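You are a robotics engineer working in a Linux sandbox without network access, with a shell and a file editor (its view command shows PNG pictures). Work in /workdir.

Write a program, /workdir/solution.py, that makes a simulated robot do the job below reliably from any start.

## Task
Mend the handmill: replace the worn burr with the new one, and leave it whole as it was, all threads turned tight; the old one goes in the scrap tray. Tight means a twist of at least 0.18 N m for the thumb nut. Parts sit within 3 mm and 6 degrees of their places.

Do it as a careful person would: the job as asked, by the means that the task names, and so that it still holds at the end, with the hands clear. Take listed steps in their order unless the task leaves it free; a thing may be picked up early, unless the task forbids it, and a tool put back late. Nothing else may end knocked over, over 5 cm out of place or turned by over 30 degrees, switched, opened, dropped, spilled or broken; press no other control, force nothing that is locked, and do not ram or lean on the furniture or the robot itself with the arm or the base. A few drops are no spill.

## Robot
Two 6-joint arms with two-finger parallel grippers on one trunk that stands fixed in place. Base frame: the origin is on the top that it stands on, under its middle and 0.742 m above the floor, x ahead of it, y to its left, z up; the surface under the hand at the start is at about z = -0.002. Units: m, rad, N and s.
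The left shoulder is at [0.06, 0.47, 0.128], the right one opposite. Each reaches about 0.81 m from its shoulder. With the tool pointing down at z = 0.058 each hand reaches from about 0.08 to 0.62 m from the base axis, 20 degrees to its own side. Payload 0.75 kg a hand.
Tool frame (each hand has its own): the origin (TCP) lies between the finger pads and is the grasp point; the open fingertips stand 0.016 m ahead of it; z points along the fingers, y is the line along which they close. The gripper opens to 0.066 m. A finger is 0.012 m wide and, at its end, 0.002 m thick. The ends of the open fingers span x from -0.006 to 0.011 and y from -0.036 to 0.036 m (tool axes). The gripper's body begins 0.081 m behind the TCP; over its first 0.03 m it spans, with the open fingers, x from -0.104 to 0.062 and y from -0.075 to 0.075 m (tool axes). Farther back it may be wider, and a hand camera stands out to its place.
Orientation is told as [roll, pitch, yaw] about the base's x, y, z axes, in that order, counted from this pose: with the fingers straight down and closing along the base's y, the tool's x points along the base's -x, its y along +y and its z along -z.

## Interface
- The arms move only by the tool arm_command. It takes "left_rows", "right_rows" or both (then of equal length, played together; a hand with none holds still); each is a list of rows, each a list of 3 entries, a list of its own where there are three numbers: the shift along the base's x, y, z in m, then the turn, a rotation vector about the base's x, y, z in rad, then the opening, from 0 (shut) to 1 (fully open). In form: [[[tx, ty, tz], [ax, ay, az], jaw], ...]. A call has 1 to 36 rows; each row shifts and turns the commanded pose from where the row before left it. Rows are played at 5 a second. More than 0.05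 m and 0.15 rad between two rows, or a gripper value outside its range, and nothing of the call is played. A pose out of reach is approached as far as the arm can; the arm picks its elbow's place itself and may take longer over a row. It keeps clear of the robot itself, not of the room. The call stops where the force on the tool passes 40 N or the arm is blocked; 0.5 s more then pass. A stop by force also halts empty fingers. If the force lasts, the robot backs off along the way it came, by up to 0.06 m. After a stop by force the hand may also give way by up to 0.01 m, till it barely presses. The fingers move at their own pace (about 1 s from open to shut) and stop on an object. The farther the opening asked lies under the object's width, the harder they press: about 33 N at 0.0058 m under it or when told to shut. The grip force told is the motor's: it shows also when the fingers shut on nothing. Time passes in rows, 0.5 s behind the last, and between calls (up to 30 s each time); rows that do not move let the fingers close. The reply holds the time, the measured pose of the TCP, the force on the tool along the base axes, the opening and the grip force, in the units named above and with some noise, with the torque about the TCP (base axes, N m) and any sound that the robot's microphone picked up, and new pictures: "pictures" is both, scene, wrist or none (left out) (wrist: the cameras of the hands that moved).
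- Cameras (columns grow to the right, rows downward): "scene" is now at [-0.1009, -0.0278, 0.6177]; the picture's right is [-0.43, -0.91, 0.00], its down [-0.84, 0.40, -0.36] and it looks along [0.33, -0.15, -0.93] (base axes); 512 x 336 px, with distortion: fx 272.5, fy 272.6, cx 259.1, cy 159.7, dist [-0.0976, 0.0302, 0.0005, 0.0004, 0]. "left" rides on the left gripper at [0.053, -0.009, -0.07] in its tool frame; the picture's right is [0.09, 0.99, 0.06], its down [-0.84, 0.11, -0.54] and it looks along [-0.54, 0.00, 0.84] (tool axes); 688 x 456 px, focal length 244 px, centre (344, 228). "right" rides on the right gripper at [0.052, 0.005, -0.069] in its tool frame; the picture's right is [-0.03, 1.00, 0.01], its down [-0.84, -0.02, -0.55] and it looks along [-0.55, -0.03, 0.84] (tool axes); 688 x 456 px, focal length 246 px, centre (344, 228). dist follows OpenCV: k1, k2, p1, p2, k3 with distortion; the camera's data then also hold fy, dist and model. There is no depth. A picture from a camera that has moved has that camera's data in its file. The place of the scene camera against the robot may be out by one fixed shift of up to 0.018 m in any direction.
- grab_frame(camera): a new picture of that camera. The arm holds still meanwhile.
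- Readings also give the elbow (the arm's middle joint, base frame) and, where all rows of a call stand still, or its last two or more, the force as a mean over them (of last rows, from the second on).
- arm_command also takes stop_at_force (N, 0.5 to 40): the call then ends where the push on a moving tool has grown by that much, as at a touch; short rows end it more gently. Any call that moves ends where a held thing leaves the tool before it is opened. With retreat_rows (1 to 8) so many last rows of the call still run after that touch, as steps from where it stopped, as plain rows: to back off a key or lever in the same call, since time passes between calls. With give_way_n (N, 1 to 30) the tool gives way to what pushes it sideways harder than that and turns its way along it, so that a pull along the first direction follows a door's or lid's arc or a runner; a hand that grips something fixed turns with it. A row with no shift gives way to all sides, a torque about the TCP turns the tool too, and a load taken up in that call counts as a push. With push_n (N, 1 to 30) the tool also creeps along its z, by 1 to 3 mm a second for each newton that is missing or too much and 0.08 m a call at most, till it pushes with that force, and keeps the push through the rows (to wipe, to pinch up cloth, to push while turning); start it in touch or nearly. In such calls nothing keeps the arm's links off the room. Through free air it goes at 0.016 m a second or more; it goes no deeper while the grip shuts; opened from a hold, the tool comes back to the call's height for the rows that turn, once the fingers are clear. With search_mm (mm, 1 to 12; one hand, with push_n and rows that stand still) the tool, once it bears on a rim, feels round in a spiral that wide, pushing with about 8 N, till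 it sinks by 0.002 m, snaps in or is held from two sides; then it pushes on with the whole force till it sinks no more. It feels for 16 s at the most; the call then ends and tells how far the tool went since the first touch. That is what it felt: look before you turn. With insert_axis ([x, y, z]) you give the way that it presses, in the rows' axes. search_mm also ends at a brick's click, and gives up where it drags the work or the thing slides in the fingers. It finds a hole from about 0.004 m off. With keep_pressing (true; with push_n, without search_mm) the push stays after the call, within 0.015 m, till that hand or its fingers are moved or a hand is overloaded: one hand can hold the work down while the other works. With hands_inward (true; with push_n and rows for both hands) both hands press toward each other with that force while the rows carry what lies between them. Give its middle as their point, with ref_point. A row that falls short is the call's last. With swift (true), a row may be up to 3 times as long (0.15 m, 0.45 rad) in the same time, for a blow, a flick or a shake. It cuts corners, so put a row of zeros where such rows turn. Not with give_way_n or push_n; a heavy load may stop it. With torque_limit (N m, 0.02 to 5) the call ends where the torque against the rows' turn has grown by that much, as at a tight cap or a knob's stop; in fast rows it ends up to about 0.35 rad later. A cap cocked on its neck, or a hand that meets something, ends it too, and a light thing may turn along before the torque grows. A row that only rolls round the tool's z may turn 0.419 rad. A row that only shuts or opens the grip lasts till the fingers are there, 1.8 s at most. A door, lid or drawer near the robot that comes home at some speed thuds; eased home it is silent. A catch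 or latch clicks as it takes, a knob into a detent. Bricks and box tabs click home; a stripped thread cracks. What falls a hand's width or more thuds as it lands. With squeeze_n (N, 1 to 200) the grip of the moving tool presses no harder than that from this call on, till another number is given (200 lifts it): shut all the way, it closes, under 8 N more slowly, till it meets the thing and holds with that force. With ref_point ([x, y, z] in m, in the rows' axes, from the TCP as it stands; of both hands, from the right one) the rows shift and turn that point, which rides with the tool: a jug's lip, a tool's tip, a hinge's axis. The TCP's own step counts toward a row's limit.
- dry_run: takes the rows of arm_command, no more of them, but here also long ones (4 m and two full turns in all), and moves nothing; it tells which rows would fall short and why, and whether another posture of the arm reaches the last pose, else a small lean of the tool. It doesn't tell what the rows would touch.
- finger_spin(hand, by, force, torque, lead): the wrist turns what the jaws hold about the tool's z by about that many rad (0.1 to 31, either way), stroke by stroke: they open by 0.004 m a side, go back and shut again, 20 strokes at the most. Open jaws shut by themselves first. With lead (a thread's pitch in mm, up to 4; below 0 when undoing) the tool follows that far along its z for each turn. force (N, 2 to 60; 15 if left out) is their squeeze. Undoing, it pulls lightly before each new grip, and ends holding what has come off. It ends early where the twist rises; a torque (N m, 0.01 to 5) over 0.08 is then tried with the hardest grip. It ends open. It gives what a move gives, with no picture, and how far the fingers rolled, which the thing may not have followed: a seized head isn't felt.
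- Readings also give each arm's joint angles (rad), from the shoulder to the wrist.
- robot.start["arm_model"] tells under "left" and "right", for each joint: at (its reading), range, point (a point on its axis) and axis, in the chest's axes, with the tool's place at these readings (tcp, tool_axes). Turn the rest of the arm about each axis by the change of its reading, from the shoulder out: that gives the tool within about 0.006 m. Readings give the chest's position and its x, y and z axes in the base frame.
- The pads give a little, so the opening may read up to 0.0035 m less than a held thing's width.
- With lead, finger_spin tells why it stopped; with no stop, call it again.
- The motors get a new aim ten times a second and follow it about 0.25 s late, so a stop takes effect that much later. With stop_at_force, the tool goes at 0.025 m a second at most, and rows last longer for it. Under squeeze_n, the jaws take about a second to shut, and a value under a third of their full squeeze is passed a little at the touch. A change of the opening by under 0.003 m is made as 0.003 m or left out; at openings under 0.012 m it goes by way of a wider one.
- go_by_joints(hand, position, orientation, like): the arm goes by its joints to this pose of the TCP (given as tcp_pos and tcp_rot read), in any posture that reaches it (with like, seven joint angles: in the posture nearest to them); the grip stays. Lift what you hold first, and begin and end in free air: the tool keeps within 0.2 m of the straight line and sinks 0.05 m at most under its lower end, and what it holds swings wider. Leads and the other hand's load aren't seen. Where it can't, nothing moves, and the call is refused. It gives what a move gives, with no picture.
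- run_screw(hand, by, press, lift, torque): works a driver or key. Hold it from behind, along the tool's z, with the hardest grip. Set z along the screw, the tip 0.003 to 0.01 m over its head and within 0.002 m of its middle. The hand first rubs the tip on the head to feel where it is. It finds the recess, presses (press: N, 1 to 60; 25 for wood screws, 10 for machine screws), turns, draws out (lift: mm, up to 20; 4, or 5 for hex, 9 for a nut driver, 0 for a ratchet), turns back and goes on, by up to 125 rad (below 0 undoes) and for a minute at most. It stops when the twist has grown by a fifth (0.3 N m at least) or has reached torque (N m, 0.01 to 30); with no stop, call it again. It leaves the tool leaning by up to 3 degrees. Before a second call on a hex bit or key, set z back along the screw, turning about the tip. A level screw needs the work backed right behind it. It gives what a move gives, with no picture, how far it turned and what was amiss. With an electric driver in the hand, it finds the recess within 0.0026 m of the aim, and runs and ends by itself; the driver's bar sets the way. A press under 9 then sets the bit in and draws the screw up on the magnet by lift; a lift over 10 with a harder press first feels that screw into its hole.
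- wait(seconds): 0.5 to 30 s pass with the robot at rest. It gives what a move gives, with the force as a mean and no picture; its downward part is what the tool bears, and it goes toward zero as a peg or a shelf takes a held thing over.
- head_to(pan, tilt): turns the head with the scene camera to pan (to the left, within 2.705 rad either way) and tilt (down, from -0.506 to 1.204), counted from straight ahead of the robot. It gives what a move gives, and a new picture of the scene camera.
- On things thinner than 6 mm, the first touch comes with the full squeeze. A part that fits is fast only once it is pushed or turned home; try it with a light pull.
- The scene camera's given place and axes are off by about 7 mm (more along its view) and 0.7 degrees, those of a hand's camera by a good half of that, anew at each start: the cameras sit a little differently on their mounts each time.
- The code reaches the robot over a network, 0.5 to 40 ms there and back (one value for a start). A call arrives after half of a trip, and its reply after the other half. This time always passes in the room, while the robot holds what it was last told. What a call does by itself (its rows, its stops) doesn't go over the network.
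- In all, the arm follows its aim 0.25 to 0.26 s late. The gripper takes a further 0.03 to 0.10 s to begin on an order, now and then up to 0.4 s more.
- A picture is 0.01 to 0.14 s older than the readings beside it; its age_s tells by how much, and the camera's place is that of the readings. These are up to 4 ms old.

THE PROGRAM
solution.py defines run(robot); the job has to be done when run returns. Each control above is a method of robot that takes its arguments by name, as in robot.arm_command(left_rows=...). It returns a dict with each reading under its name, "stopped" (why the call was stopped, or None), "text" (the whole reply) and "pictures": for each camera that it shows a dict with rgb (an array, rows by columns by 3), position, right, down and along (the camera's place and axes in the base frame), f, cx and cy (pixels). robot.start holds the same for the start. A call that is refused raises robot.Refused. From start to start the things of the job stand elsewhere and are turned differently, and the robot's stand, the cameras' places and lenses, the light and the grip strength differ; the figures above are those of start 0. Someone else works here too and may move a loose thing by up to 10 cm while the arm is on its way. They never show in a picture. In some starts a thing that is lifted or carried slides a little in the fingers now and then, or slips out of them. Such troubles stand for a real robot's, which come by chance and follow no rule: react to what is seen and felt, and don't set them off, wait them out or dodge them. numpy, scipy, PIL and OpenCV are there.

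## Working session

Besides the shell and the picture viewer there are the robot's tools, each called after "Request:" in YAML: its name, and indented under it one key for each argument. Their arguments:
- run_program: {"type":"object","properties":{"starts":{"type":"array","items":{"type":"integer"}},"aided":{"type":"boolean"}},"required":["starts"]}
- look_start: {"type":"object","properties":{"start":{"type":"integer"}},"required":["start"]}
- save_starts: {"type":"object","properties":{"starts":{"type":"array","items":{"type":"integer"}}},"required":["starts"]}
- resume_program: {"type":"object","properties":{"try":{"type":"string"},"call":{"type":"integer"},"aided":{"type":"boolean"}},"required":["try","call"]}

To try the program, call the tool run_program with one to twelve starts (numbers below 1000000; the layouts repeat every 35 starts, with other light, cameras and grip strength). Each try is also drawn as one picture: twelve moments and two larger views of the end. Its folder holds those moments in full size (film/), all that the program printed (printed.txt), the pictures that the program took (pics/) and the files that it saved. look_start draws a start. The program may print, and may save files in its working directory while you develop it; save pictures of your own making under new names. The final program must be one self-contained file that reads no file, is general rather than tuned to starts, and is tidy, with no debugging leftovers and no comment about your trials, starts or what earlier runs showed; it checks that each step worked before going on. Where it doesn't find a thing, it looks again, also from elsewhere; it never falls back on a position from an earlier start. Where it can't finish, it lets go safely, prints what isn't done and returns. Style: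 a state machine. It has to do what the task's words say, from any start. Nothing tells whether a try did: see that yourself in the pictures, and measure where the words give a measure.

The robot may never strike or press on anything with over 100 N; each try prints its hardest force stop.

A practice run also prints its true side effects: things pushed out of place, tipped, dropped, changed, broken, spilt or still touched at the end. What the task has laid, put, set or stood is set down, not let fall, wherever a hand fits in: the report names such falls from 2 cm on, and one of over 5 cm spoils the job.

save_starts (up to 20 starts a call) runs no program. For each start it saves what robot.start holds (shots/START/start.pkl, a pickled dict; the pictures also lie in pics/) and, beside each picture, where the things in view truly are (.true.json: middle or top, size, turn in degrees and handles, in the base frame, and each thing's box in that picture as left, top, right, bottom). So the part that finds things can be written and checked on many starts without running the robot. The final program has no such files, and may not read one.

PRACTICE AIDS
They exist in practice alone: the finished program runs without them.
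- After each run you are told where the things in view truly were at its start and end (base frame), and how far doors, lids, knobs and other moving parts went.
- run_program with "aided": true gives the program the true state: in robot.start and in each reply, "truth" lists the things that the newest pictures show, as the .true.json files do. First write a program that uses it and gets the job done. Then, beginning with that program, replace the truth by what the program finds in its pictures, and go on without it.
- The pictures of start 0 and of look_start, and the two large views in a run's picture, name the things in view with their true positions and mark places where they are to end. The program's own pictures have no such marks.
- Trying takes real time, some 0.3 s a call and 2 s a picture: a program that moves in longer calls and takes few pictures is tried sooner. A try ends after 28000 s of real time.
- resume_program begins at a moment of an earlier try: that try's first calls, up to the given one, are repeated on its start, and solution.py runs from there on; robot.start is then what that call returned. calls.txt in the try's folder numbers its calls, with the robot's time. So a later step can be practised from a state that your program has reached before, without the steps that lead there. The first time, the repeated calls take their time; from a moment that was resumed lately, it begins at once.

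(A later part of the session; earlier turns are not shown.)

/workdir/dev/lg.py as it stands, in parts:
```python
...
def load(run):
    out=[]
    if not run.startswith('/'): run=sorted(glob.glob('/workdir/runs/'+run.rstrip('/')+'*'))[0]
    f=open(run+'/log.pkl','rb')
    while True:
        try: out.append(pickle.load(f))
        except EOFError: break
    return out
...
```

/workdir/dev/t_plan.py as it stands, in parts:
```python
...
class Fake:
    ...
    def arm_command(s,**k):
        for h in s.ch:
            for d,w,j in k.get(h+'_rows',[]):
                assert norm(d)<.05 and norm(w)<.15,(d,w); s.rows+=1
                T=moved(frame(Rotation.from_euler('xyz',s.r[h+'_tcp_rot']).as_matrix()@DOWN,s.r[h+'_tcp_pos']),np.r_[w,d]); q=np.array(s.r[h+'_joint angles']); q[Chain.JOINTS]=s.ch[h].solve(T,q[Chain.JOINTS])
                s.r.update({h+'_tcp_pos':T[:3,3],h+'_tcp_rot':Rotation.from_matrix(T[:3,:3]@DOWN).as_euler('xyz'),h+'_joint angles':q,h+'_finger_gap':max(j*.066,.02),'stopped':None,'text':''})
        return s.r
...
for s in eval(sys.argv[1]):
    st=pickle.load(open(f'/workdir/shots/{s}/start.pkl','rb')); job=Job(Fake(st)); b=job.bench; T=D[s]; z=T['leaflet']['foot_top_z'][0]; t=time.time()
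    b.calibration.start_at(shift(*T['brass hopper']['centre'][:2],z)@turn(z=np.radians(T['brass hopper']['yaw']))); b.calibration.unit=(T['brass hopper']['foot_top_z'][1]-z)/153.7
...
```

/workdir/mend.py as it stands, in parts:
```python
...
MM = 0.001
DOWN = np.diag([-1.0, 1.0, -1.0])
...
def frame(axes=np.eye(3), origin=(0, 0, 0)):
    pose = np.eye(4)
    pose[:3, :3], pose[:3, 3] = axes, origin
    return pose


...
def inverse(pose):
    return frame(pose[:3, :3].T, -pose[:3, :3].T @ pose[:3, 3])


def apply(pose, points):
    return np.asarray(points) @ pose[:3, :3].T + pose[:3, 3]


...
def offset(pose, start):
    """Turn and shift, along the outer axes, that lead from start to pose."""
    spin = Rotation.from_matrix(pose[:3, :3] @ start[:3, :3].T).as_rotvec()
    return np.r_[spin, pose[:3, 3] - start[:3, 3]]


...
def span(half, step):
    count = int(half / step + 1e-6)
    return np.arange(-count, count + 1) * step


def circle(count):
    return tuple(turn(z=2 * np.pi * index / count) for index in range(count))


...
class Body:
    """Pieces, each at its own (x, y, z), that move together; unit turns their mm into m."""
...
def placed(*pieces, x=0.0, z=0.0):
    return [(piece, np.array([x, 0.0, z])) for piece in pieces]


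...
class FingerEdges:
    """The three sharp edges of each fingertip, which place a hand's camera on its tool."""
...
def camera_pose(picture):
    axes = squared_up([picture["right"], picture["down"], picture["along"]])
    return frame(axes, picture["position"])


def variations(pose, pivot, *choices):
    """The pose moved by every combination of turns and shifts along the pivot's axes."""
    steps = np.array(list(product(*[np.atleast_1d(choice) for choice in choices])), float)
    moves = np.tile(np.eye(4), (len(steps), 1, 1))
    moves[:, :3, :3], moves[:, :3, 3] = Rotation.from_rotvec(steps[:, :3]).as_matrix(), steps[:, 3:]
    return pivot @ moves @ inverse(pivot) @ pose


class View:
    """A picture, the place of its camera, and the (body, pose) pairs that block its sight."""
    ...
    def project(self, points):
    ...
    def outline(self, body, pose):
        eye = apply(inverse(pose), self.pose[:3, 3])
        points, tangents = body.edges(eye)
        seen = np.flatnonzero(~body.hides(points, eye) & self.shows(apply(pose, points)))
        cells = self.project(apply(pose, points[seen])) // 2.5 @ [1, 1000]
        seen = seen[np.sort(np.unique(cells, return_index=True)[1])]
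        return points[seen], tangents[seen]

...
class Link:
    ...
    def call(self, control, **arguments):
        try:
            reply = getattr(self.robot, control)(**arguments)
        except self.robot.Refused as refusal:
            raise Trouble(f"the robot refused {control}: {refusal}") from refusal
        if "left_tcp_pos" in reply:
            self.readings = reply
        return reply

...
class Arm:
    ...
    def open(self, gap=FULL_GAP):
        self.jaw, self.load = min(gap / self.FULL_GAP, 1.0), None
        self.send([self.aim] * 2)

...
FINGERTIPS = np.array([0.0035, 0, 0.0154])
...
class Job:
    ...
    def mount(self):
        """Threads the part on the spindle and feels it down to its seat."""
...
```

Request:
run_program:
  starts: [792,793,794,795,796,797,798,799,800,801,802,803]

```text
start 792: the program ran to its end; ended at 928 s after 533 calls; force stops 0; side effects: none; picture: runs/063_start792/film.png
truly, at the start (base frame, m): new burr middle [0.282, -0.25, 0.002], turned 72.0 degrees; runner with its shaft middle [0.196, 0.054, 0.132], turned -85.0 degrees; brass hopper middle [0.196, 0.054, 0.112], turned -85.0 degrees; crank middle [0.2, 0.013, 0.187], turned -85.0 degrees; thumb nut middle [0.196, 0.054, 0.184], turned -85.0 degrees; scrap tray top [0.333, -0.092, -0.001], turned 80.0 degrees; leaflet middle [0.462, 0.378, 0.131], turned -85.0 degrees; scrap tray middle [0.333, -0.092, 0.006], turned 80.0 degrees; sealed herb jar middle [0.599, -0.109, 0.069], turned -113.0 degrees
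truly, at the end (base frame, m): runner with its shaft middle [0.196, 0.054, 0.132], turned -83.0 degrees; brass hopper middle [0.197, 0.053, 0.112], turned -87.0 degrees; crank middle [0.2, 0.013, 0.186], turned -85.0 degrees; thumb nut middle [0.196, 0.054, 0.184], turned 109.0 degrees; worn burr middle [0.332, -0.092, 0.006], turned 0.0 degrees; scrap tray top [0.333, -0.092, -0.001], turned 80.0 degrees; leaflet middle [0.462, 0.378, 0.131], turned -85.0 degrees
The thumb nut took a twist of 0.33 N m.
The handmill is mended.

start 793: the program ran to its end; ended at 610 s after 339 calls; force stops 0; side effects: none; picture: runs/063_start793/film.png
truly, at the start (base frame, m): new burr middle [0.161, -0.077, 0.003], turned 115.0 degrees; runner with its shaft middle [0.154, 0.065, 0.128], turned -96.0 degrees; brass hopper middle [0.154, 0.065, 0.108], turned -96.0 degrees; crank middle [0.149, 0.024, 0.178], turned -96.0 degrees; thumb nut middle [0.154, 0.065, 0.18], turned 22.0 degrees; scrap tray top [0.105, -0.28, 0.001], turned 98.0 degrees; sealed herb jar middle [0.483, -0.2, 0.067], turned -138.0 degrees; leaflet middle [0.464, 0.227, 0.123], turned -88.0 degrees; sealed herb jar middle [0.474, -0.315, 0.067], turned -74.0 degrees; sealed herb jar middle [0.431, -0.425, 0.067], turned -99.0 degrees; scrap tray middle [0.105, -0.28, 0.007], turned 98.0 degrees
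truly, at the end (base frame, m): new burr middle [0.161, -0.077, 0.003], turned 115.0 degrees; runner with its shaft middle [0.277, -0.217, 0.039], turned -146.0 degrees; brass hopper middle [0.109, 0.259, 0.039], turned -101.0 degrees; crank middle [0.241, 0.279, 0.019], turned -21.0 degrees; thumb nut middle [0.189, 0.204, 0.005], turned -33.0 degrees; worn burr middle [0.154, 0.065, 0.079], turned -96.0 degrees; scrap tray top [0.105, -0.28, 0.001], turned 98.0 degrees; sealed herb jar middle [0.431, -0.425, 0.067], turned -99.0 degrees; scrap tray middle [0.105, -0.28, 0.007], turned 98.0 degrees; sealed herb jar middle [0.474, -0.315, 0.067], turned -74.0 degrees; leaflet middle [0.464, 0.227, 0.123], turned -88.0 degrees; sealed herb jar middle [0.483, -0.2, 0.067], turned -138.0 degrees
Trouble: the fingers missed the worn burr.
Trouble: the fingers missed the worn burr.
Trouble: the fingers missed the worn burr.
Trouble: the fingers missed the worn burr.
Trouble: the fingers missed the worn burr.
Trouble: the fingers missed the worn burr.
Trouble: the fingers missed the worn burr.
Trouble: the fingers missed the worn burr.
Trouble: the fingers missed the worn burr.
Not done: putting the worn burr in the scrap tray; it is on the mill.
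Not done: putting the new burr on the mill; it is on the table.
Not done: putting the runner on the mill; it is on the table.
Not done: putting the hopper on the mill; it is on the table.
Not done: putting the crank on the mill; it is on the table.
Not done: putting the thumb nut on the mill; it is on the table.

start 794: the program ran to its end; ended at 954 s after 523 calls; force stops 0; side effects: none; picture: runs/063_start794/film.png
truly, at the start (base frame, m): new burr middle [0.215, -0.184, 0.002], turned -81.0 degrees; runner with its shaft middle [0.154, 0.042, 0.137], turned -90.0 degrees; brass hopper middle [0.154, 0.042, 0.116], turned -90.0 degrees; crank middle [0.154, -0.002, 0.193], turned -90.0 degrees; thumb nut middle [0.154, 0.042, 0.192], turned 51.0 degrees; scrap tray top [0.046, -0.295, -0.001], turned -95.0 degrees; leaflet middle [0.351, 0.347, 0.121], turned -69.0 degrees; sealed herb jar middle [0.498, -0.183, 0.065], turned -152.0 degrees; sealed herb jar middle [0.491, -0.321, 0.065], turned -89.0 degrees; scrap tray middle [0.046, -0.295, 0.006], turned -95.0 degrees; sealed herb jar middle [0.504, -0.471, 0.065], turned -52.0 degrees
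truly, at the end (base frame, m): runner with its shaft middle [0.154, 0.042, 0.137], turned -88.0 degrees; brass hopper middle [0.154, 0.04, 0.116], turned -91.0 degrees; crank middle [0.154, 0.0, 0.194], turned -90.0 degrees; thumb nut middle [0.154, 0.042, 0.192], turned 149.0 degrees; worn burr middle [0.044, -0.298, 0.006], turned 149.0 degrees; scrap tray top [0.046, -0.295, -0.001], turned -95.0 degrees; leaflet middle [0.351, 0.347, 0.121], turned -69.0 degrees; scrap tray middle [0.046, -0.295, 0.006], turned -95.0 degrees; sealed herb jar middle [0.491, -0.321, 0.065], turned -89.0 degrees; sealed herb jar middle [0.504, -0.471, 0.065], turned -52.0 degrees
The thumb nut took a twist of 0.33 N m.
The handmill is mended.

start 795: the program ran to its end; ended at 991 s after 570 calls; force stops 0; side effects: none; picture: runs/063_start795/film.png
truly, at the start (base frame, m): new burr middle [0.118, -0.17, 0.0], turned 84.0 degrees; runner with its shaft middle [0.154, 0.054, 0.122], turned -95.0 degrees; brass hopper middle [0.154, 0.054, 0.103], turned -95.0 degrees; crank middle [0.151, 0.014, 0.173], turned -95.0 degrees; thumb nut middle [0.154, 0.054, 0.173], turned 56.0 degrees; scrap tray top [0.21, -0.354, -0.002], turned 76.0 degrees; leaflet middle [0.374, 0.325, 0.121], turned -110.0 degrees; sealed herb jar middle [0.471, -0.189, 0.063], turned -135.0 degrees; scrap tray middle [0.21, -0.354, 0.004], turned 76.0 degrees; sealed herb jar middle [0.501, -0.347, 0.063], turned -90.0 degrees
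truly, at the end (base frame, m): runner with its shaft middle [0.154, 0.053, 0.122], turned -93.0 degrees; brass hopper middle [0.154, 0.053, 0.103], turned -96.0 degrees; crank middle [0.151, 0.014, 0.174], turned -95.0 degrees; thumb nut middle [0.154, 0.054, 0.172], turned -139.0 degrees; worn burr middle [0.216, -0.356, 0.004], turned -44.0 degrees; scrap tray top [0.21, -0.353, -0.002], turned 76.0 degrees; leaflet middle [0.374, 0.325, 0.121], turned -110.0 degrees; scrap tray middle [0.21, -0.353, 0.004], turned 76.0 degrees; sealed herb jar middle [0.46, -0.455, 0.063], turned -90.0 degrees; sealed herb jar middle [0.501, -0.347, 0.063], turned -90.0 degrees; sealed herb jar middle [0.471, -0.189, 0.063], turned -135.0 degrees
Trouble: the runner is not where it was.
The thumb nut took a twist of 0.33 N m.
The handmill is mended.

start 796: the program ran to its end; ended at 917 s after 506 calls; force stops 0; side effects: none; picture: runs/063_start796/film.png
truly, at the start (base frame, m): new burr middle [0.153, -0.072, 0.006], turned 84.0 degrees; runner with its shaft middle [0.157, 0.058, 0.128], turned -92.0 degrees; brass hopper middle [0.157, 0.058, 0.109], turned -92.0 degrees; crank middle [0.156, 0.017, 0.177], turned -92.0 degrees; thumb nut middle [0.157, 0.058, 0.18], turned -149.0 degrees; scrap tray top [0.215, -0.344, 0.004], turned -119.0 degrees; leaflet middle [0.408, 0.367, 0.136], turned -77.0 degrees; sealed herb jar middle [0.522, -0.283, 0.072], turned -83.0 degrees; sealed herb jar middle [0.54, -0.163, 0.072], turned -63.0 degrees; scrap tray middle [0.215, -0.344, 0.01], turned -119.0 degrees; sealed herb jar middle [0.493, -0.41, 0.072], turned -66.0 degrees
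truly, at the end (base frame, m): runner with its shaft middle [0.157, 0.058, 0.128], turned -90.0 degrees; brass hopper middle [0.156, 0.057, 0.109], turned -93.0 degrees; crank middle [0.156, 0.019, 0.18], turned -91.0 degrees; thumb nut middle [0.157, 0.058, 0.178], turned 46.0 degrees; worn burr middle [0.216, -0.348, 0.01], turned -30.0 degrees; scrap tray top [0.215, -0.345, 0.004], turned -119.0 degrees; leaflet middle [0.408, 0.367, 0.136], turned -77.0 degrees; scrap tray middle [0.215, -0.345, 0.01], turned -119.0 degrees; sealed herb jar middle [0.493, -0.41, 0.072], turned -66.0 degrees; sealed herb jar middle [0.522, -0.283, 0.072], turned -83.0 degrees
The thumb nut took a twist of 0.32 N m.
The handmill is mended.

start 797: the program ran to its end; ended at 926 s after 511 calls; force stops 0; side effects: none; picture: runs/063_start797/film.png
truly, at the start (base frame, m): new burr middle [0.224, -0.129, 0.002], turned 10.0 degrees; runner with its shaft middle [0.188, 0.061, 0.129], turned -84.0 degrees; brass hopper middle [0.188, 0.061, 0.109], turned -84.0 degrees; crank middle [0.193, 0.019, 0.179], turned -84.0 degrees; thumb nut middle [0.188, 0.061, 0.182], turned -178.0 degrees; scrap tray top [0.121, -0.283, 0.0], turned -74.0 degrees; leaflet middle [0.475, 0.335, 0.132], turned -85.0 degrees; sealed herb jar middle [0.584, -0.105, 0.068], turned -80.0 degrees; scrap tray middle [0.121, -0.283, 0.007], turned -74.0 degrees; sealed herb jar middle [0.59, -0.306, 0.068], turned -115.0 degrees
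truly, at the end (base frame, m): runner with its shaft middle [0.188, 0.06, 0.129], turned -83.0 degrees; brass hopper middle [0.188, 0.059, 0.109], turned -85.0 degrees; crank middle [0.193, 0.021, 0.182], turned -84.0 degrees; thumb nut middle [0.188, 0.061, 0.18], turned -170.0 degrees; worn burr middle [0.12, -0.285, 0.006], turned 30.0 degrees; scrap tray top [0.121, -0.283, 0.0], turned -74.0 degrees; leaflet middle [0.475, 0.335, 0.132], turned -85.0 degrees; scrap tray middle [0.121, -0.283, 0.007], turned -74.0 degrees
The thumb nut took a twist of 0.32 N m.
The handmill is mended.

start 798: the program ran to its end; ended at 390 s after 194 calls; force stops 0; side effects: none; picture: runs/063_start798/film.png
truly, at the start (base frame, m): new burr middle [-0.003, -0.319, 0.006], turned 125.0 degrees; runner with its shaft middle [0.127, 0.067, 0.14], turned -94.0 degrees; brass hopper middle [0.127, 0.067, 0.119], turned -94.0 degrees; crank middle [0.123, 0.024, 0.198], turned -94.0 degrees; thumb nut middle [0.127, 0.067, 0.195], turned -94.0 degrees; scrap tray top [0.186, -0.096, 0.003], turned 177.0 degrees; sealed herb jar middle [0.417, -0.481, 0.075], turned -113.0 degrees; leaflet middle [0.358, 0.31, 0.141], turned -99.0 degrees; sealed herb jar middle [0.431, -0.324, 0.075], turned -67.0 degrees; sealed herb jar middle [0.465, -0.196, 0.075], turned -105.0 degrees; sealed herb jar middle [0.665, -0.428, 0.075], turned 87.0 degrees
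truly, at the end (base frame, m): new burr middle [-0.003, -0.319, 0.006], turned 125.0 degrees; runner with its shaft middle [0.127, 0.067, 0.14], turned -137.0 degrees; brass hopper middle [0.127, 0.067, 0.119], turned -94.0 degrees; crank middle [0.093, 0.037, 0.194], turned -137.0 degrees; thumb nut middle [0.08, 0.191, 0.007], turned 135.0 degrees; scrap tray top [0.186, -0.096, 0.003], turned 177.0 degrees; leaflet middle [0.358, 0.31, 0.141], turned -99.0 degrees; sealed herb jar middle [0.431, -0.324, 0.075], turned -67.0 degrees; sealed herb jar middle [0.417, -0.481, 0.075], turned -113.0 degrees; sealed herb jar middle [0.465, -0.196, 0.075], turned -105.0 degrees; scrap tray middle [0.186, -0.096, 0.01], turned 177.0 degrees
Trouble: there is no way to grip the crank.
Trouble: there is no way to grip the crank.
Trouble: there is no way to grip the crank.
Trouble: there is no way to grip the crank.
Trouble: there is no way to grip the crank.
Trouble: there is no way to grip the crank.
Trouble: there is no way to grip the crank.
Trouble: there is no way to grip the crank.
Trouble: there is no way to grip the crank.
Not done: putting the crank on the table; it is on the mill.
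Not done: putting the hopper on the table; it is on the mill.
Not done: putting the runner on the table; it is on the mill.
Not done: putting the worn burr in the scrap tray; it is on the mill.
Not done: putting the new burr on the mill; it is on the table.
Not done: putting the runner on the mill; it is on the mill.
Not done: putting the hopper on the mill; it is on the mill.
Not done: putting the crank on the mill; it is on the mill.
Not done: putting the thumb nut on the mill; it is on the table.

start 799: the program ran to its end; ended at 960 s after 535 calls; force stops 0; side effects: none; picture: runs/063_start799/film.png
truly, at the start (base frame, m): new burr middle [0.365, -0.06, 0.0], turned -128.0 degrees; runner with its shaft middle [0.173, 0.051, 0.127], turned -85.0 degrees; brass hopper middle [0.173, 0.051, 0.107], turned -85.0 degrees; crank middle [0.177, 0.009, 0.177], turned -85.0 degrees; thumb nut middle [0.173, 0.051, 0.181], turned -86.0 degrees; scrap tray top [0.245, -0.353, -0.002], turned -58.0 degrees; leaflet middle [0.404, 0.323, 0.129], turned -83.0 degrees; scrap tray middle [0.245, -0.353, 0.005], turned -58.0 degrees; sealed herb jar middle [0.557, -0.138, 0.066], turned -62.0 degrees; sealed herb jar middle [0.567, -0.3, 0.066], turned -59.0 degrees
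truly, at the end (base frame, m): runner with its shaft middle [0.173, 0.051, 0.127], turned -84.0 degrees; brass hopper middle [0.173, 0.05, 0.107], turned -85.0 degrees; crank middle [0.177, 0.011, 0.18], turned -84.0 degrees; thumb nut middle [0.173, 0.051, 0.178], turned -121.0 degrees; worn burr middle [0.247, -0.352, 0.004], turned 60.0 degrees; scrap tray top [0.245, -0.353, -0.002], turned -58.0 degrees; leaflet middle [0.404, 0.323, 0.129], turned -83.0 degrees; scrap tray middle [0.245, -0.353, 0.005], turned -58.0 degrees
The thumb nut took a twist of 0.32 N m.
The handmill is mended.

start 800: the program ran to its end; ended at 986 s after 554 calls; force stops 0; side effects: none; picture: runs/063_start800/film.png
truly, at the start (base frame, m): new burr middle [0.352, -0.332, 0.002], turned -47.0 degrees; runner with its shaft middle [0.197, 0.021, 0.123], turned -95.0 degrees; brass hopper middle [0.197, 0.021, 0.104], turned -95.0 degrees; crank middle [0.194, -0.018, 0.174], turned -95.0 degrees; thumb nut middle [0.197, 0.021, 0.172], turned -95.0 degrees; scrap tray top [0.024, -0.301, 0.0], turned -83.0 degrees; sealed herb jar middle [0.49, -0.383, 0.068], turned -135.0 degrees; sealed herb jar middle [0.543, -0.24, 0.068], turned -49.0 degrees; sealed herb jar middle [0.503, -0.511, 0.068], turned -101.0 degrees; leaflet middle [0.513, 0.22, 0.121], turned -97.0 degrees; scrap tray middle [0.024, -0.301, 0.007], turned -83.0 degrees
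truly, at the end (base frame, m): runner with its shaft middle [0.197, 0.021, 0.123], turned -93.0 degrees; brass hopper middle [0.197, 0.02, 0.104], turned -96.0 degrees; crank middle [0.194, -0.018, 0.174], turned -94.0 degrees; thumb nut middle [0.197, 0.021, 0.172], turned 100.0 degrees; worn burr middle [0.022, -0.301, 0.006], turned -165.0 degrees; scrap tray top [0.024, -0.301, 0.0], turned -83.0 degrees; sealed herb jar middle [0.49, -0.383, 0.068], turned -135.0 degrees; scrap tray middle [0.024, -0.301, 0.007], turned -83.0 degrees; sealed herb jar middle [0.503, -0.511, 0.068], turned -101.0 degrees; leaflet middle [0.513, 0.22, 0.121], turned -97.0 degrees
The thumb nut took a twist of 0.33 N m.
The handmill is mended.

start 801: the program ran to its end; ended at 1314 s after 673 calls; force stops 0; side effects: none; picture: runs/063_start801/film.png
truly, at the start (base frame, m): new burr middle [0.211, -0.099, -0.003], turned -126.0 degrees; runner with its shaft middle [0.175, 0.076, 0.117], turned -95.0 degrees; brass hopper middle [0.175, 0.076, 0.099], turned -95.0 degrees; crank middle [0.172, 0.038, 0.168], turned -95.0 degrees; thumb nut middle [0.175, 0.076, 0.166], turned -95.0 degrees; scrap tray top [0.206, -0.319, -0.005], turned 135.0 degrees; sealed herb jar middle [0.487, -0.206, 0.067], turned -96.0 degrees; sealed herb jar middle [0.521, -0.326, 0.067], turned -90.0 degrees; scrap tray middle [0.206, -0.319, 0.002], turned 135.0 degrees; leaflet middle [0.433, 0.334, 0.122], turned -85.0 degrees; sealed herb jar middle [0.455, -0.457, 0.067], turned -74.0 degrees
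truly, at the end (base frame, m): runner with its shaft middle [0.175, 0.076, 0.117], turned -93.0 degrees; brass hopper middle [0.177, 0.077, 0.099], turned -95.0 degrees; crank middle [0.173, 0.038, 0.168], turned -94.0 degrees; thumb nut middle [0.175, 0.076, 0.166], turned 144.0 degrees; worn burr middle [0.206, -0.318, 0.001], turned 0.0 degrees; scrap tray top [0.206, -0.319, -0.005], turned 135.0 degrees; leaflet middle [0.433, 0.334, 0.122], turned -85.0 degrees; scrap tray middle [0.206, -0.319, 0.002], turned 135.0 degrees; sealed herb jar middle [0.455, -0.457, 0.067], turned -74.0 degrees; sealed herb jar middle [0.521, -0.326, 0.067], turned -90.0 degrees; sealed herb jar middle [0.487, -0.206, 0.067], turned -96.0 degrees
Trouble: the worn burr slipped out of the fingers.
Trouble: the crank does not sit on the shaft.
Trouble: the crank did not stay where it was put.
The thumb nut took a twist of 0.32 N m.
The handmill is mended.

start 802: the program ran to its end; ended at 1040 s after 582 calls; force stops 0; side effects: none; picture: runs/063_start802/film.png
truly, at the start (base frame, m): new burr middle [0.225, -0.12, 0.005], turned 163.0 degrees; runner with its shaft middle [0.145, 0.074, 0.137], turned -92.0 degrees; brass hopper middle [0.145, 0.074, 0.116], turned -92.0 degrees; crank middle [0.143, 0.03, 0.189], turned -92.0 degrees; thumb nut middle [0.145, 0.074, 0.192], turned 177.0 degrees; scrap tray top [0.015, -0.265, 0.003], turned -80.0 degrees; sealed herb jar middle [0.45, -0.196, 0.074], turned -61.0 degrees; leaflet middle [0.407, 0.374, 0.142], turned -91.0 degrees; sealed herb jar middle [0.483, -0.312, 0.074], turned -70.0 degrees
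truly, at the end (base frame, m): runner with its shaft middle [0.144, 0.074, 0.137], turned -91.0 degrees; brass hopper middle [0.145, 0.073, 0.116], turned -93.0 degrees; crank middle [0.143, 0.032, 0.192], turned -92.0 degrees; thumb nut middle [0.145, 0.074, 0.19], turned -70.0 degrees; worn burr middle [0.018, -0.267, 0.009], turned -179.0 degrees; scrap tray top [0.015, -0.265, 0.003], turned -80.0 degrees; leaflet middle [0.407, 0.374, 0.142], turned -91.0 degrees; sealed herb jar middle [0.483, -0.312, 0.074], turned -70.0 degrees; sealed herb jar middle [0.45, -0.196, 0.074], turned -61.0 degrees; sealed herb jar middle [0.511, -0.453, 0.074], turned -14.0 degrees; scrap tray middle [0.015, -0.265, 0.009], turned -80.0 degrees
Trouble: the runner is not between the fingers.
Trouble: the runner is not where it was.
Trouble: the runner has slid in the fingers.
The thumb nut took a twist of 0.34 N m.
The handmill is mended.

start 803: the program ran to its end; ended at 2992 s after 791 calls; force stops 0; side effects: none; picture: runs/063_start803/film.png
truly, at the start (base frame, m): new burr middle [0.222, -0.186, 0.006], turned 136.0 degrees; runner with its shaft middle [0.151, 0.06, 0.133], turned -91.0 degrees; brass hopper middle [0.151, 0.06, 0.113], turned -91.0 degrees; crank middle [0.15, 0.019, 0.186], turned -91.0 degrees; thumb nut middle [0.151, 0.06, 0.185], turned 62.0 degrees; scrap tray top [0.085, -0.206, 0.003], turned -82.0 degrees; sealed herb jar middle [0.506, -0.437, 0.077], turned -75.0 degrees; sealed herb jar middle [0.475, -0.315, 0.077], turned -90.0 degrees; leaflet middle [0.469, 0.29, 0.132], turned -89.0 degrees; sealed herb jar middle [0.486, -0.194, 0.077], turned -124.0 degrees
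truly, at the end (base frame, m): runner with its shaft middle [0.151, 0.061, 0.133], turned -89.0 degrees; brass hopper middle [0.151, 0.059, 0.113], turned -108.0 degrees; crank middle [0.151, 0.02, 0.187], turned -90.0 degrees; thumb nut middle [0.151, 0.06, 0.185], turned -57.0 degrees; worn burr middle [0.086, -0.21, 0.01], turned 29.0 degrees; scrap tray top [0.085, -0.206, 0.003], turned -82.0 degrees; leaflet middle [0.469, 0.29, 0.132], turned -89.0 degrees; sealed herb jar middle [0.475, -0.315, 0.077], turned -90.0 degrees; sealed herb jar middle [0.506, -0.437, 0.077], turned -75.0 degrees; scrap tray middle [0.085, -0.206, 0.01], turned -82.0 degrees; sealed herb jar middle [0.486, -0.194, 0.077], turned -124.0 degrees
Trouble: the hopper slipped out of the fingers.
Trouble: the hopper is not to be seen.
Trouble: the hopper is not to be seen.
Trouble: the hopper is not to be seen.
Trouble: the hopper is not to be seen.
Trouble: the hopper is not to be seen.
The thumb nut took a twist of 0.33 N m.
The handmill is mended.
```

```bash
cd /workdir; ls runs/063_start793/pics/*.png | sed 's/.*\///; s/.png//' | tail -22 | tr '\n' ' '; awk '$1>=192 && $1<=240' runs/063_start793/calls.txt | tr '\n' ';' | sed 's/ s arm_command/a/g; s/ s grab_frame/G/g'; python3 - <<'E'
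import cv2,numpy as np,glob
f=sorted(glob.glob('runs/063_start793/pics/*_right.png'))[-18:]
ims=[cv2.imread(n)[60:360,130:560] for n in f[:2]+f[-1:]]
cv2.imwrite('pics/a.png',np.hstack(ims))
E
```

```text
242_right 243_scene 247_right 258_right 263_right 266_right 278_right 282_right 292_right 295_right 304_right 307_right 318_right 321_right 330_right 334_right 345_right 348_right 358_right 361_right 370_right 373_right 192 395.7a;193 396.7a;194 396.7G;195 398.6a;196 400.8a;197 400.8G;198 402.5a;199 403.4a;200 404.4a;201 405.3a;202 406.3a;203 407.2a;204 408.6a;205 413.1a;206 414.1a;207 415.0a;208 415.1G;209 420.1 s head_to;210 424.1a;211 428.4a;212 431.8a;213 431.8G;214 436.9a;215 438.1a;216 439.2a;217 440.4a;218 441.7a;219 442.7a;220 443.6a;221 444.9a;222 447.7a;223 447.7G;224 449.6a;225 451.6a;226 456.4a;227 458.3a;228 458.4G;229 460.2a;230 461.3a;231 461.4G;232 462.7a;233 463.7a;234 464.6a;235 465.8a;236 466.9a;237 468.6a;238 469.8a;239 472.0a;240 473.8a;
```

View /workdir/pics/a.png

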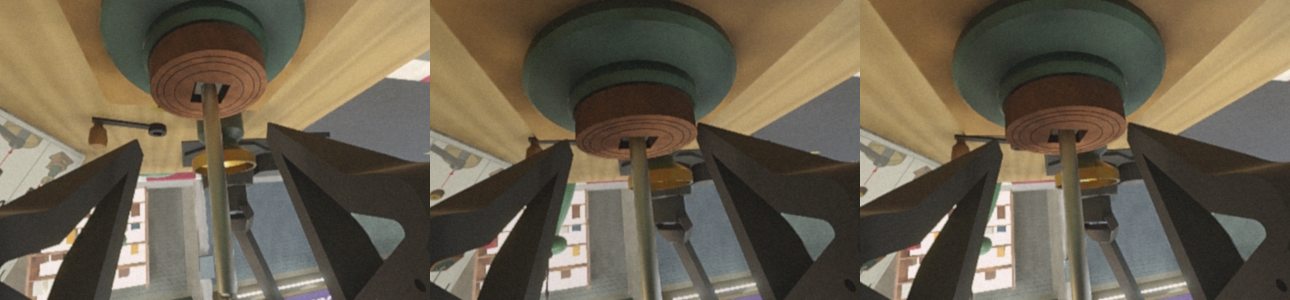

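```bash
cd /workdir && cat > solution.py <<'E'
def run(robot):
    def show(r): print(*[r['right_'+k] for k in ('finger_gap','grasp_force','ft_force','tcp_pos','tcp_rot')])
    show(robot.start)
    robot.grab_frame(camera='right')
    for i in range(2):
        r=robot.arm_command(right_rows=[[[0,0,0],[0,0,0],0.0]]*2); show(r)
    robot.grab_frame(camera='right')
    robot.grab_frame(camera='scene')
E
```

```text
(no output)
```

Request:
resume_program:
  try: "063_start793"
  call: 236

```text
start 793: the program ran to its end; ended at 470 s after 5 calls; force stops 0; side effects: the hand isn't clear of quern burr old; picture: runs/064_start793/film.png
truly, at the start (base frame, m): new burr middle [0.161, -0.077, 0.003], turned 115.0 degrees; runner with its shaft middle [0.154, 0.065, 0.128], turned -96.0 degrees; brass hopper middle [0.154, 0.065, 0.108], turned -96.0 degrees; crank middle [0.149, 0.024, 0.178], turned -96.0 degrees; thumb nut middle [0.154, 0.065, 0.18], turned 22.0 degrees; scrap tray top [0.105, -0.28, 0.001], turned 98.0 degrees; sealed herb jar middle [0.483, -0.2, 0.067], turned -138.0 degrees; leaflet middle [0.464, 0.227, 0.123], turned -88.0 degrees; sealed herb jar middle [0.474, -0.315, 0.067], turned -74.0 degrees; sealed herb jar middle [0.431, -0.425, 0.067], turned -99.0 degrees; scrap tray middle [0.105, -0.28, 0.007], turned 98.0 degrees
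truly, at the end (base frame, m): new burr middle [0.161, -0.077, 0.003], turned 115.0 degrees; runner with its shaft middle [0.277, -0.217, 0.039], turned -146.0 degrees; brass hopper middle [0.109, 0.259, 0.039], turned -101.0 degrees; crank middle [0.241, 0.279, 0.019], turned -21.0 degrees; thumb nut middle [0.189, 0.204, 0.005], turned -33.0 degrees; worn burr middle [0.154, 0.065, 0.079], turned -96.0 degrees; scrap tray top [0.105, -0.28, 0.001], turned 98.0 degrees; leaflet middle [0.464, 0.227, 0.123], turned -88.0 degrees; scrap tray middle [0.105, -0.28, 0.007], turned 98.0 degrees; sealed herb jar middle [0.483, -0.2, 0.067], turned -138.0 degrees
0.0659 0.2 [-1.1, -1.4, -2.1] [0.1613, 0.0631, 0.0842] [0.019, -0.675, 1.705]
0.0573 29.9 [-2.9, -2.5, -0.3] [0.1591, 0.0625, 0.0839] [0.024, -0.672, 1.707]
0.0573 29.8 [-4.0, -1.6, -0.3] [0.1591, 0.0625, 0.084] [0.024, -0.672, 1.707]
```

```bash
cd /workdir; ls runs/064_start793/pics/*.png; python3 - <<'E'
import cv2,numpy as np,glob
f=sorted(glob.glob('runs/064_start793/pics/*_right.png'))[-2:]
ims=[cv2.resize(cv2.imread(n)[110:300,230:440],None,fx=3,fy=3,interpolation=cv2.INTER_CUBIC) for n in f]
im=np.hstack(ims); im=(255*(im/255.)**0.6).astype(np.uint8)
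cv2.imwrite('pics/a.png',im)
E
grep -h -B4 "LIFT worn" runs/0{42,45,58,60}_*/trace.txt | grep "shut" | awk '{printf "%s ",$3}'; grep -n "class FingerEdges" -B3 -A22 src/*.py | cut -d- -f3- | cut -c1-130; grep -n "FINGERTIPS =" src/*.py
```

```text
runs/064_start793/pics/275_right.png
runs/064_start793/pics/278_right.png
runs/064_start793/pics/279_scene.png
0.0522 0.0544 0.0522 0.0531 0.0517 0.0531 0.0558 0.0519 0.0524 0.0542 0.0516 0.0554 0.0525 0.0554 0.0534 0.0579 0.0519 0.0524 0.0538 0.0575 0.0545 0.0515 0.0564 0.0558 0.0548 0.0534 0.0581 0.0518 0.0526 0.0538 0.0578 0.0522 0.0512     return Body(placed(*pieces))


src/a_geom.py:246:class FingerEdges:
    """The three sharp edges of each fingertip, which place a hand's camera on its tool."""

    def __init__(self, gap):
        self.half = gap / MM / 2

    def edges(self, eye):
        found = []
        for side in (1, -1):
            def at(x, out, z):
                return x, side * (self.half + out), z
            found += [line(at(-1.4, 0.1, 14.4), at(-18.9, 4.92, -34.6), 30),
                      line(at(-0.3, 0, 15.4), at(8.0, 0, 15.3), 8),
                      line(at(8.9, 2.43, 14.3), at(16.9, 19.28, -24.7), 30)]
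        return found

    def hides(self, points, eye):
        return np.zeros(len(points), bool)


src/e_bench.py:320:FINGERTIPS = np.array([0.0035, 0, 0.0154])
```

View /workdir/pics/a.png

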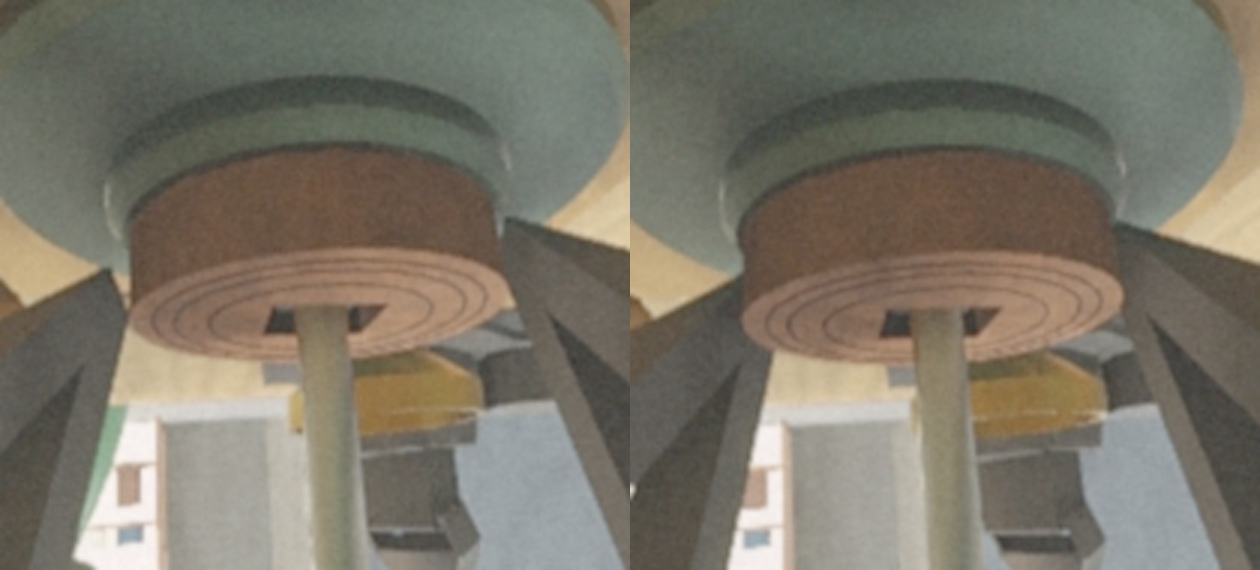

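```bash
cd /workdir && sed -n 95,158p src/c_view.py; ls shots | head -50 | tr '\n' ' '
```

```text
        """How well the picture bears out the body at each of many poses near one pose."""
        points, tangents = self.outline(body, pose)
        if len(points) < 15:
            return np.zeros(len(poses))
        some = np.linspace(0, len(points) - 1, min(most, len(points))).astype(int)
        ends = np.array([points[some], points[some] + MM * tangents[some]])[:, None]
        scores = []
        for batch in np.array_split(poses, len(poses) // 1000 + 1):
            pixels, ahead = self.project(ends @ batch[:, :3, :3].transpose(0, 2, 1) + batch[:, None, :3, 3])
            dx, dy = np.moveaxis(ahead - pixels, -1, 0)
            direction = np.rint(np.arctan2(dy, dx) * self.DIRECTIONS / np.pi).astype(int) % self.DIRECTIONS
            u, v = np.moveaxis(np.clip(pixels + 1.5, 0, self.size + 1).astype(int), -1, 0)
            scores.append(self.edge_maps[direction, v, u].sum(1) / (len(some) + 10))
        return np.concatenate(scores)

    def match(self, pixels, normals, radius):
        """Distance along each normal to the likeliest edge, and the trust in that edge."""
        steps = span(radius + 1, 0.5)
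        places = (pixels[:, None] + steps[:, None] * normals[:, None]).astype(np.float32)
        strength = self.across(cv2.remap(self.slopes, places, None, cv2.INTER_CUBIC),
                               normals[:, :1], normals[:, 1:])
        before, at, after = strength[:, :-2], strength[:, 1:-1], strength[:, 2:]
        trust = ((at >= before) & (at > after) & (at > 1)) * at / (at + 3)
        best = np.arange(len(at)), np.argmax(trust * np.exp(-(steps[1:-1] / radius) ** 2), axis=1)
        bend = np.minimum(before[best] - 2 * at[best] + after[best], -1e-6)
        return steps[1:-1][best[1]] + np.clip((before[best] - after[best]) / bend, -1, 1) / 4, trust[best]

    def refine(self, body, pose, expected, pivot, spread, radii=(5, 4, 3, 2, 2, 1.5)):
        """Pulls the body's outline onto the picture's edges. It is taken to lie near the expected
        pose: within spread, three turns and three shifts along the pivot's axes."""
        prior = 0.5 / np.square(spread)
        for radius in radii:
            points, tangents = self.outline(body, pose)
            if len(points) < 15:
                return NO_FIT
            places = apply(pose, points)
            pixels = self.project(places)
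            normals = (self.project(apply(pose, points + 1e-5 * tangents)) - pixels) @ [[0, 1], [-1, 0]]
            normals /= norm(normals, axis=1, keepdims=True) + 1e-12
            distance, trust = self.match(pixels, normals, radius)
            motions = [np.cross(axis, places - pivot[:3, 3]) for axis in pivot[:3, :3].T] + list(pivot[:3, :3].T)
            slope = np.array([((self.project(places + 1e-5 * motion) - pixels) * normals).sum(1) / 1e-5
                              for motion in motions])
            astray = offset(inverse(pivot) @ pose @ inverse(expected) @ pivot, np.eye(4))
            left = distance
            for _ in range(5):
                weighted = slope * trust / (1 + (left / (0.5 * radius)) ** 2) ** 2
                weight = weighted @ slope.T
                step = np.linalg.solve(weight + np.diag(prior), weighted @ distance - prior * astray)
                left = distance - step @ slope
            pose = pivot @ moved(np.eye(4), step) @ inverse(pivot) @ pose
        borne_out = np.minimum(2 * trust, 1) * (abs(left) < 1)
        return Fit(pose, borne_out.sum() / (len(points) + 10), weight)

    def fit(self, body, expected, pivot, spread, poses, tries=3):
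        """Refines the expected pose and the likeliest of many others, and returns the best."""
        scores = self.scores(body, expected, poses)
        return ranked(self.refine(body, pose, expected, pivot, spread)
                      for pose in [expected, *poses[np.argsort(-scores)[:tries * tries:tries]]])[0]

    def best(self, body, pose, *choices, rest=np.eye(4)):
        poses = variations(pose @ rest, pose, *choices)
        scores = self.scores(body, pose @ rest, poses)
        return Fit(poses[scores.argmax()] @ inverse(rest), scores.max(), None)
0 1 10 11 12 13 14 15 16 17 18 19 2 20 21 22 23 24 25 26 27 28 29 3 30 31 32 33 34 4 5 6 7 8 9 
```

Request:
save_starts:
  starts: [793,749,802]

```text
shots/793: start.pkl, pics/000_scene.true.json, pics/000_right.true.json, pics/000_left.true.json
shots/749: start.pkl, pics/000_scene.true.json, pics/000_right.true.json, pics/000_left.true.json
shots/802: start.pkl, pics/000_scene.true.json, pics/000_right.true.json, pics/000_left.true.json
```

```bash
cd /workdir && cat > /tmp/q4.py <<'E'
import sys; sys.path.insert(0,'/workdir')
from mend import *
import pickle,glob,json
np.set_printoptions(precision=1,suppress=True,linewidth=190)
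ims=[]
for s,run in ((793,'063'),(749,'057'),(802,'063')):
    st=pickle.load(open(f'shots/{s}/start.pkl','rb')); side='right'
    rd=frame(Rotation.from_euler("xyz", st[side+"_tcp_rot"]).as_matrix() @ DOWN, st[side+"_tcp_pos"])
    P=st['pictures'][side]; mount=inverse(rd)@camera_pose(P); print(s,'f',P['f'],mount[:3,3]*1e3)
    for i,f in enumerate(sorted(glob.glob(f'runs/{run}_start{s}/pics/*_right.png'))[:7]):
        view=View({**P,'rgb':cv2.imread(f)[...,::-1].copy()},mount)
        aside = span(0.009, MM); body=Body(placed(FingerEdges(0.066)))
        poses = variations(frame(), view.pose, 0, 0, 0, aside, aside, span(0.01, 2 * MM))
        fit = view.fit(body, frame(), view.pose,[0.009] * 3 + [0.005] * 3, poses)
        print('  ',f[-13:],round(fit.quality,2),offset(inverse(fit.pose)@view.pose,mount)*1e3,'tips',(apply(fit.pose,FINGERTIPS)-FINGERTIPS)*1e3)
        if i==0:
            im=cv2.resize(cv2.imread(f),None,fx=2,fy=2)
            for u,v in view.project(apply(fit.pose,view.outline(body,fit.pose)[0])): cv2.circle(im,(int(2*u+1),int(2*v+1)),1,(0,255,0),-1)
            ims.append(im[300:640,300:1080])
cv2.imwrite('pics/a.png',np.vstack(ims[:2]))
E
python3 /tmp/q4.py
```

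```text
793 f 205.1 [ 49.3   3.3 -59.1]
   000_right.png 0.83 [ -0.9   0.  -27.5   4.4  -1.6  -9.3] tips [-4.4  0.1  9.3]
   024_right.png 0.79 [ -3.1   4.5 -26.7   4.   -1.6  -9. ] tips [-4.3  0.   8.8]
   027_right.png 0.85 [ 7.8  1.2 37.3  2.5  8.7 -6.2] tips [-3.  -6.3  6.2]
   032_right.png 0.77 [ -1.9   3.8 -27.    4.1  -1.6  -9.1] tips [-4.3  0.1  8.9]
   037_right.png 0.82 [ -2.2   0.1 -26.9   4.3  -1.6  -8.9] tips [-4.2  0.1  8.9]
   041_right.png 0.82 [ -4.    1.1 -29.7   4.3  -2.   -9.1] tips [-4.3  0.1  9. ]
   048_right.png 0.81 [ -1.9   1.3 -28.    4.3  -1.7  -9.2] tips [-4.3  0.1  9.1]
749 f 203.3 [ 47.8   8.1 -65.3]
   000_right.png 0.92 [14.6 -0.6  2.6 -4.7 -1.4  2.9] tips [ 4.8  2.6 -2.8]
   024_right.png 0.86 [16.3  0.4  3.7 -4.8 -1.2  3. ] tips [ 4.8  2.6 -2.9]
   027_right.png 0.92 [16.4 -0.9  4.2 -4.7 -1.1  3. ] tips [ 4.8  2.6 -2.9]
   030_right.png 0.88 [13.8  0.7  2.2 -4.8 -1.5  2.9] tips [ 4.7  2.6 -2.8]
   034_right.png 0.86 [13.1 -0.8  2.2 -4.7 -1.5  3. ] tips [ 4.8  2.6 -2.8]
   038_right.png 0.88 [13.1  0.2  1.7 -4.8 -1.5  3. ] tips [ 4.8  2.6 -3. ]
   045_right.png 0.82 [12.2 -0.5  1.5 -4.7 -1.6  2.9] tips [ 4.7  2.6 -2.8]
802 f 222.5 [ 45.8   5.8 -67.1]
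   000_right.png 0.89 [ 4.2  3.8  6.4  0.1 -4.9  0.7] tips [-0.4  5.5 -0.9]
   024_right.png 0.89 [ 6.6  3.2  7.7  0.2 -4.5  0.8] tips [-0.4  5.4 -0.9]
   027_right.png 0.9 [ 7.9  2.5  9.   0.3 -4.4  0.8] tips [-0.5  5.4 -0.9]
   030_right.png 0.9 [ 6.5  3.5  7.7  0.2 -4.5  0.7] tips [-0.5  5.4 -0.9]
   035_right.png 0.85 [ 6.5  2.   9.1  0.3 -4.4  0.7] tips [-0.4  5.3 -0.8]
   040_right.png 0.92 [ 8.3  2.1  9.   0.3 -4.4  0.8] tips [-0.5  5.4 -0.9]
   047_right.png 0.89 [ 6.6  2.7  7.5  0.2 -4.6  0.7] tips [-0.5  5.4 -0.8]
```

View /workdir/pics/a.png

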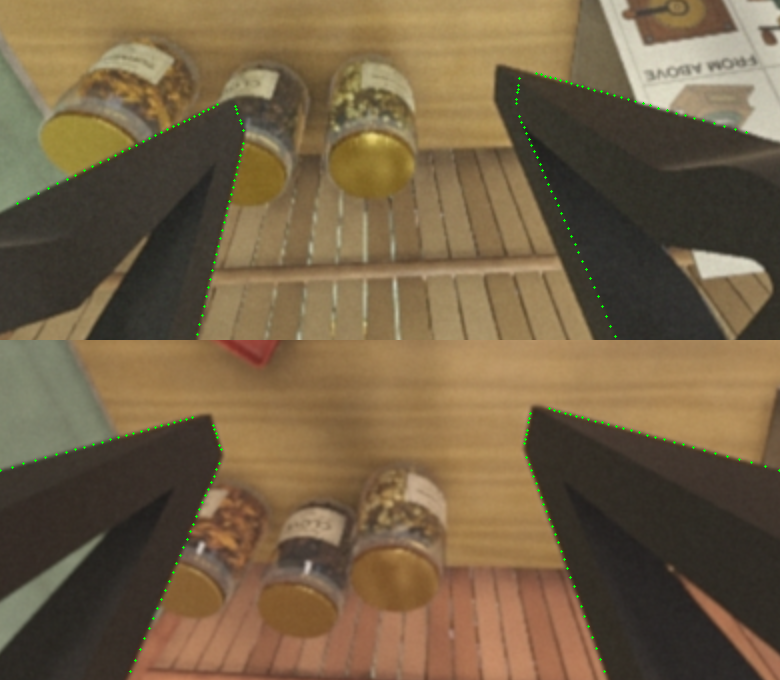

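```bash
cd /workdir; sed -n 1,94p src/c_view.py | grep -v '^$' | sed -n 22,80p
```

```text
    @cached_property
    def slopes(self):
        """Products of the colour gradients, in units of what stands out from the grain."""
        smooth = cv2.GaussianBlur(self.rgb, (0, 0), 0.9)
        gx, gy = cv2.Sobel(smooth, -1, 1, 0) / 8, cv2.Sobel(smooth, -1, 0, 1) / 8
        light = (cv2.GaussianBlur(smooth.mean(2), (0, 0), 4) + 30) / 130
        slopes = np.dstack([(gx * gx).sum(2), (gx * gy).sum(2), (gy * gy).sum(2)])
        slopes /= light[..., None] ** 2
        grain = np.percentile(slopes[..., 0] + slopes[..., 2], 35)
        return slopes / np.float32(1.5 + 3 * grain)
    @staticmethod
    def across(slopes, nx, ny):
        """How strong an edge is whose normal is (nx, ny)."""
        xx, xy, yy = np.moveaxis(slopes, -1, 0)
        return np.sqrt(np.maximum(5 * (xx * nx * nx + 2 * xy * nx * ny + yy * ny * ny) - 4 * (xx + yy), 0))
    @cached_property
    def edge_maps(self):
        maps = []
        for angle in np.arange(self.DIRECTIONS, dtype=np.float32) * np.pi / self.DIRECTIONS:
            strength = self.across(self.slopes, -np.sin(angle), np.cos(angle)) ** 2
            maps.append(np.pad(cv2.GaussianBlur(strength / (strength + 3), (0, 0), 1.0), 1))
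        return np.array(maps)
    def project(self, points):
        local = apply(inverse(self.pose), points)
        depth = np.maximum(local[..., 2], 1e-3)
        x, y = np.clip(local[..., 0] / depth, -9, 9), np.clip(local[..., 1] / depth, -9, 9)
        lens = self.picture
        if lens.get("dist") is not None:
            k1, k2, p1, p2, k3 = lens["dist"]
            rr = x * x + y * y
            gain = 1 + rr * (k1 + rr * (k2 + rr * k3))
            gain = np.where(rr < 3, gain, 1)
            x, y = (x * gain + 2 * p1 * x * y + p2 * (rr + 2 * x * x),
                    y * gain + 2 * p2 * x * y + p1 * (rr + 2 * y * y))
        return np.stack([x * lens["f"] + lens["cx"] - 0.5,
                         y * (lens.get("fy") or lens["f"]) + lens["cy"] - 0.5], -1)
    def shows(self, points):
        pixels = self.project(points)
        seen = np.all((pixels > 3) & (pixels < self.size - 4), axis=1)
        for body, pose in self.blockers:
            back = inverse(pose)
            seen &= ~body.hides(apply(back, points), apply(back, self.pose[:3, 3]))
        return seen
    def colours(self, points):
        u, v = np.moveaxis(np.clip(np.rint(self.project(points)), 0, self.size - 1).astype(int), -1, 0)
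        return self.rgb[v, u]
    def outline(self, body, pose):
        eye = apply(inverse(pose), self.pose[:3, 3])
        points, tangents = body.edges(eye)
        seen = np.flatnonzero(~body.hides(points, eye) & self.shows(apply(pose, points)))
        cells = self.project(apply(pose, points[seen])) // 2.5 @ [1, 1000]
        seen = seen[np.sort(np.unique(cells, return_index=True)[1])]
        return points[seen], tangents[seen]
    def scores(self, body, pose, poses, most=160):
```

Request:
save_starts:
  starts: [900,901,902,903,904,905,906,907,908,909,910,911,912,913,914,915,916,917,918,919]

```text
shots/900: start.pkl, pics/000_scene.true.json, pics/000_right.true.json, pics/000_left.true.json
shots/901: start.pkl, pics/000_scene.true.json, pics/000_right.true.json, pics/000_left.true.json
shots/902: start.pkl, pics/000_scene.true.json, pics/000_right.true.json, pics/000_left.true.json
shots/903: start.pkl, pics/000_scene.true.json, pics/000_right.true.json, pics/000_left.true.json
shots/904: start.pkl, pics/000_scene.true.json, pics/000_right.true.json, pics/000_left.true.json
shots/905: start.pkl, pics/000_scene.true.json, pics/000_right.true.json, pics/000_left.true.json
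shots/906: start.pkl, pics/000_scene.true.json, pics/000_right.true.json, pics/000_left.true.json
shots/907: start.pkl, pics/000_scene.true.json, pics/000_right.true.json, pics/000_left.true.json
shots/908: start.pkl, pics/000_scene.true.json, pics/000_right.true.json, pics/000_left.true.json
shots/909: start.pkl, pics/000_scene.true.json, pics/000_right.true.json, pics/000_left.true.json
shots/910: start.pkl, pics/000_scene.true.json, pics/000_right.true.json, pics/000_left.true.json
shots/911: start.pkl, pics/000_scene.true.json, pics/000_right.true.json, pics/000_left.true.json
shots/912: start.pkl, pics/000_scene.true.json, pics/000_right.true.json, pics/000_left.true.json
shots/913: start.pkl, pics/000_scene.true.json, pics/000_right.true.json, pics/000_left.true.json
shots/914: start.pkl, pics/000_scene.true.json, pics/000_right.true.json, pics/000_left.true.json
shots/915: start.pkl, pics/000_scene.true.json, pics/000_right.true.json, pics/000_left.true.json
shots/916: start.pkl, pics/000_scene.true.json, pics/000_right.true.json, pics/000_left.true.json
shots/917: start.pkl, pics/000_scene.true.json, pics/000_right.true.json, pics/000_left.true.json
shots/918: start.pkl, pics/000_scene.true.json, pics/000_right.true.json, pics/000_left.true.json
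shots/919: start.pkl, pics/000_scene.true.json, pics/000_right.true.json, pics/000_left.true.json
```

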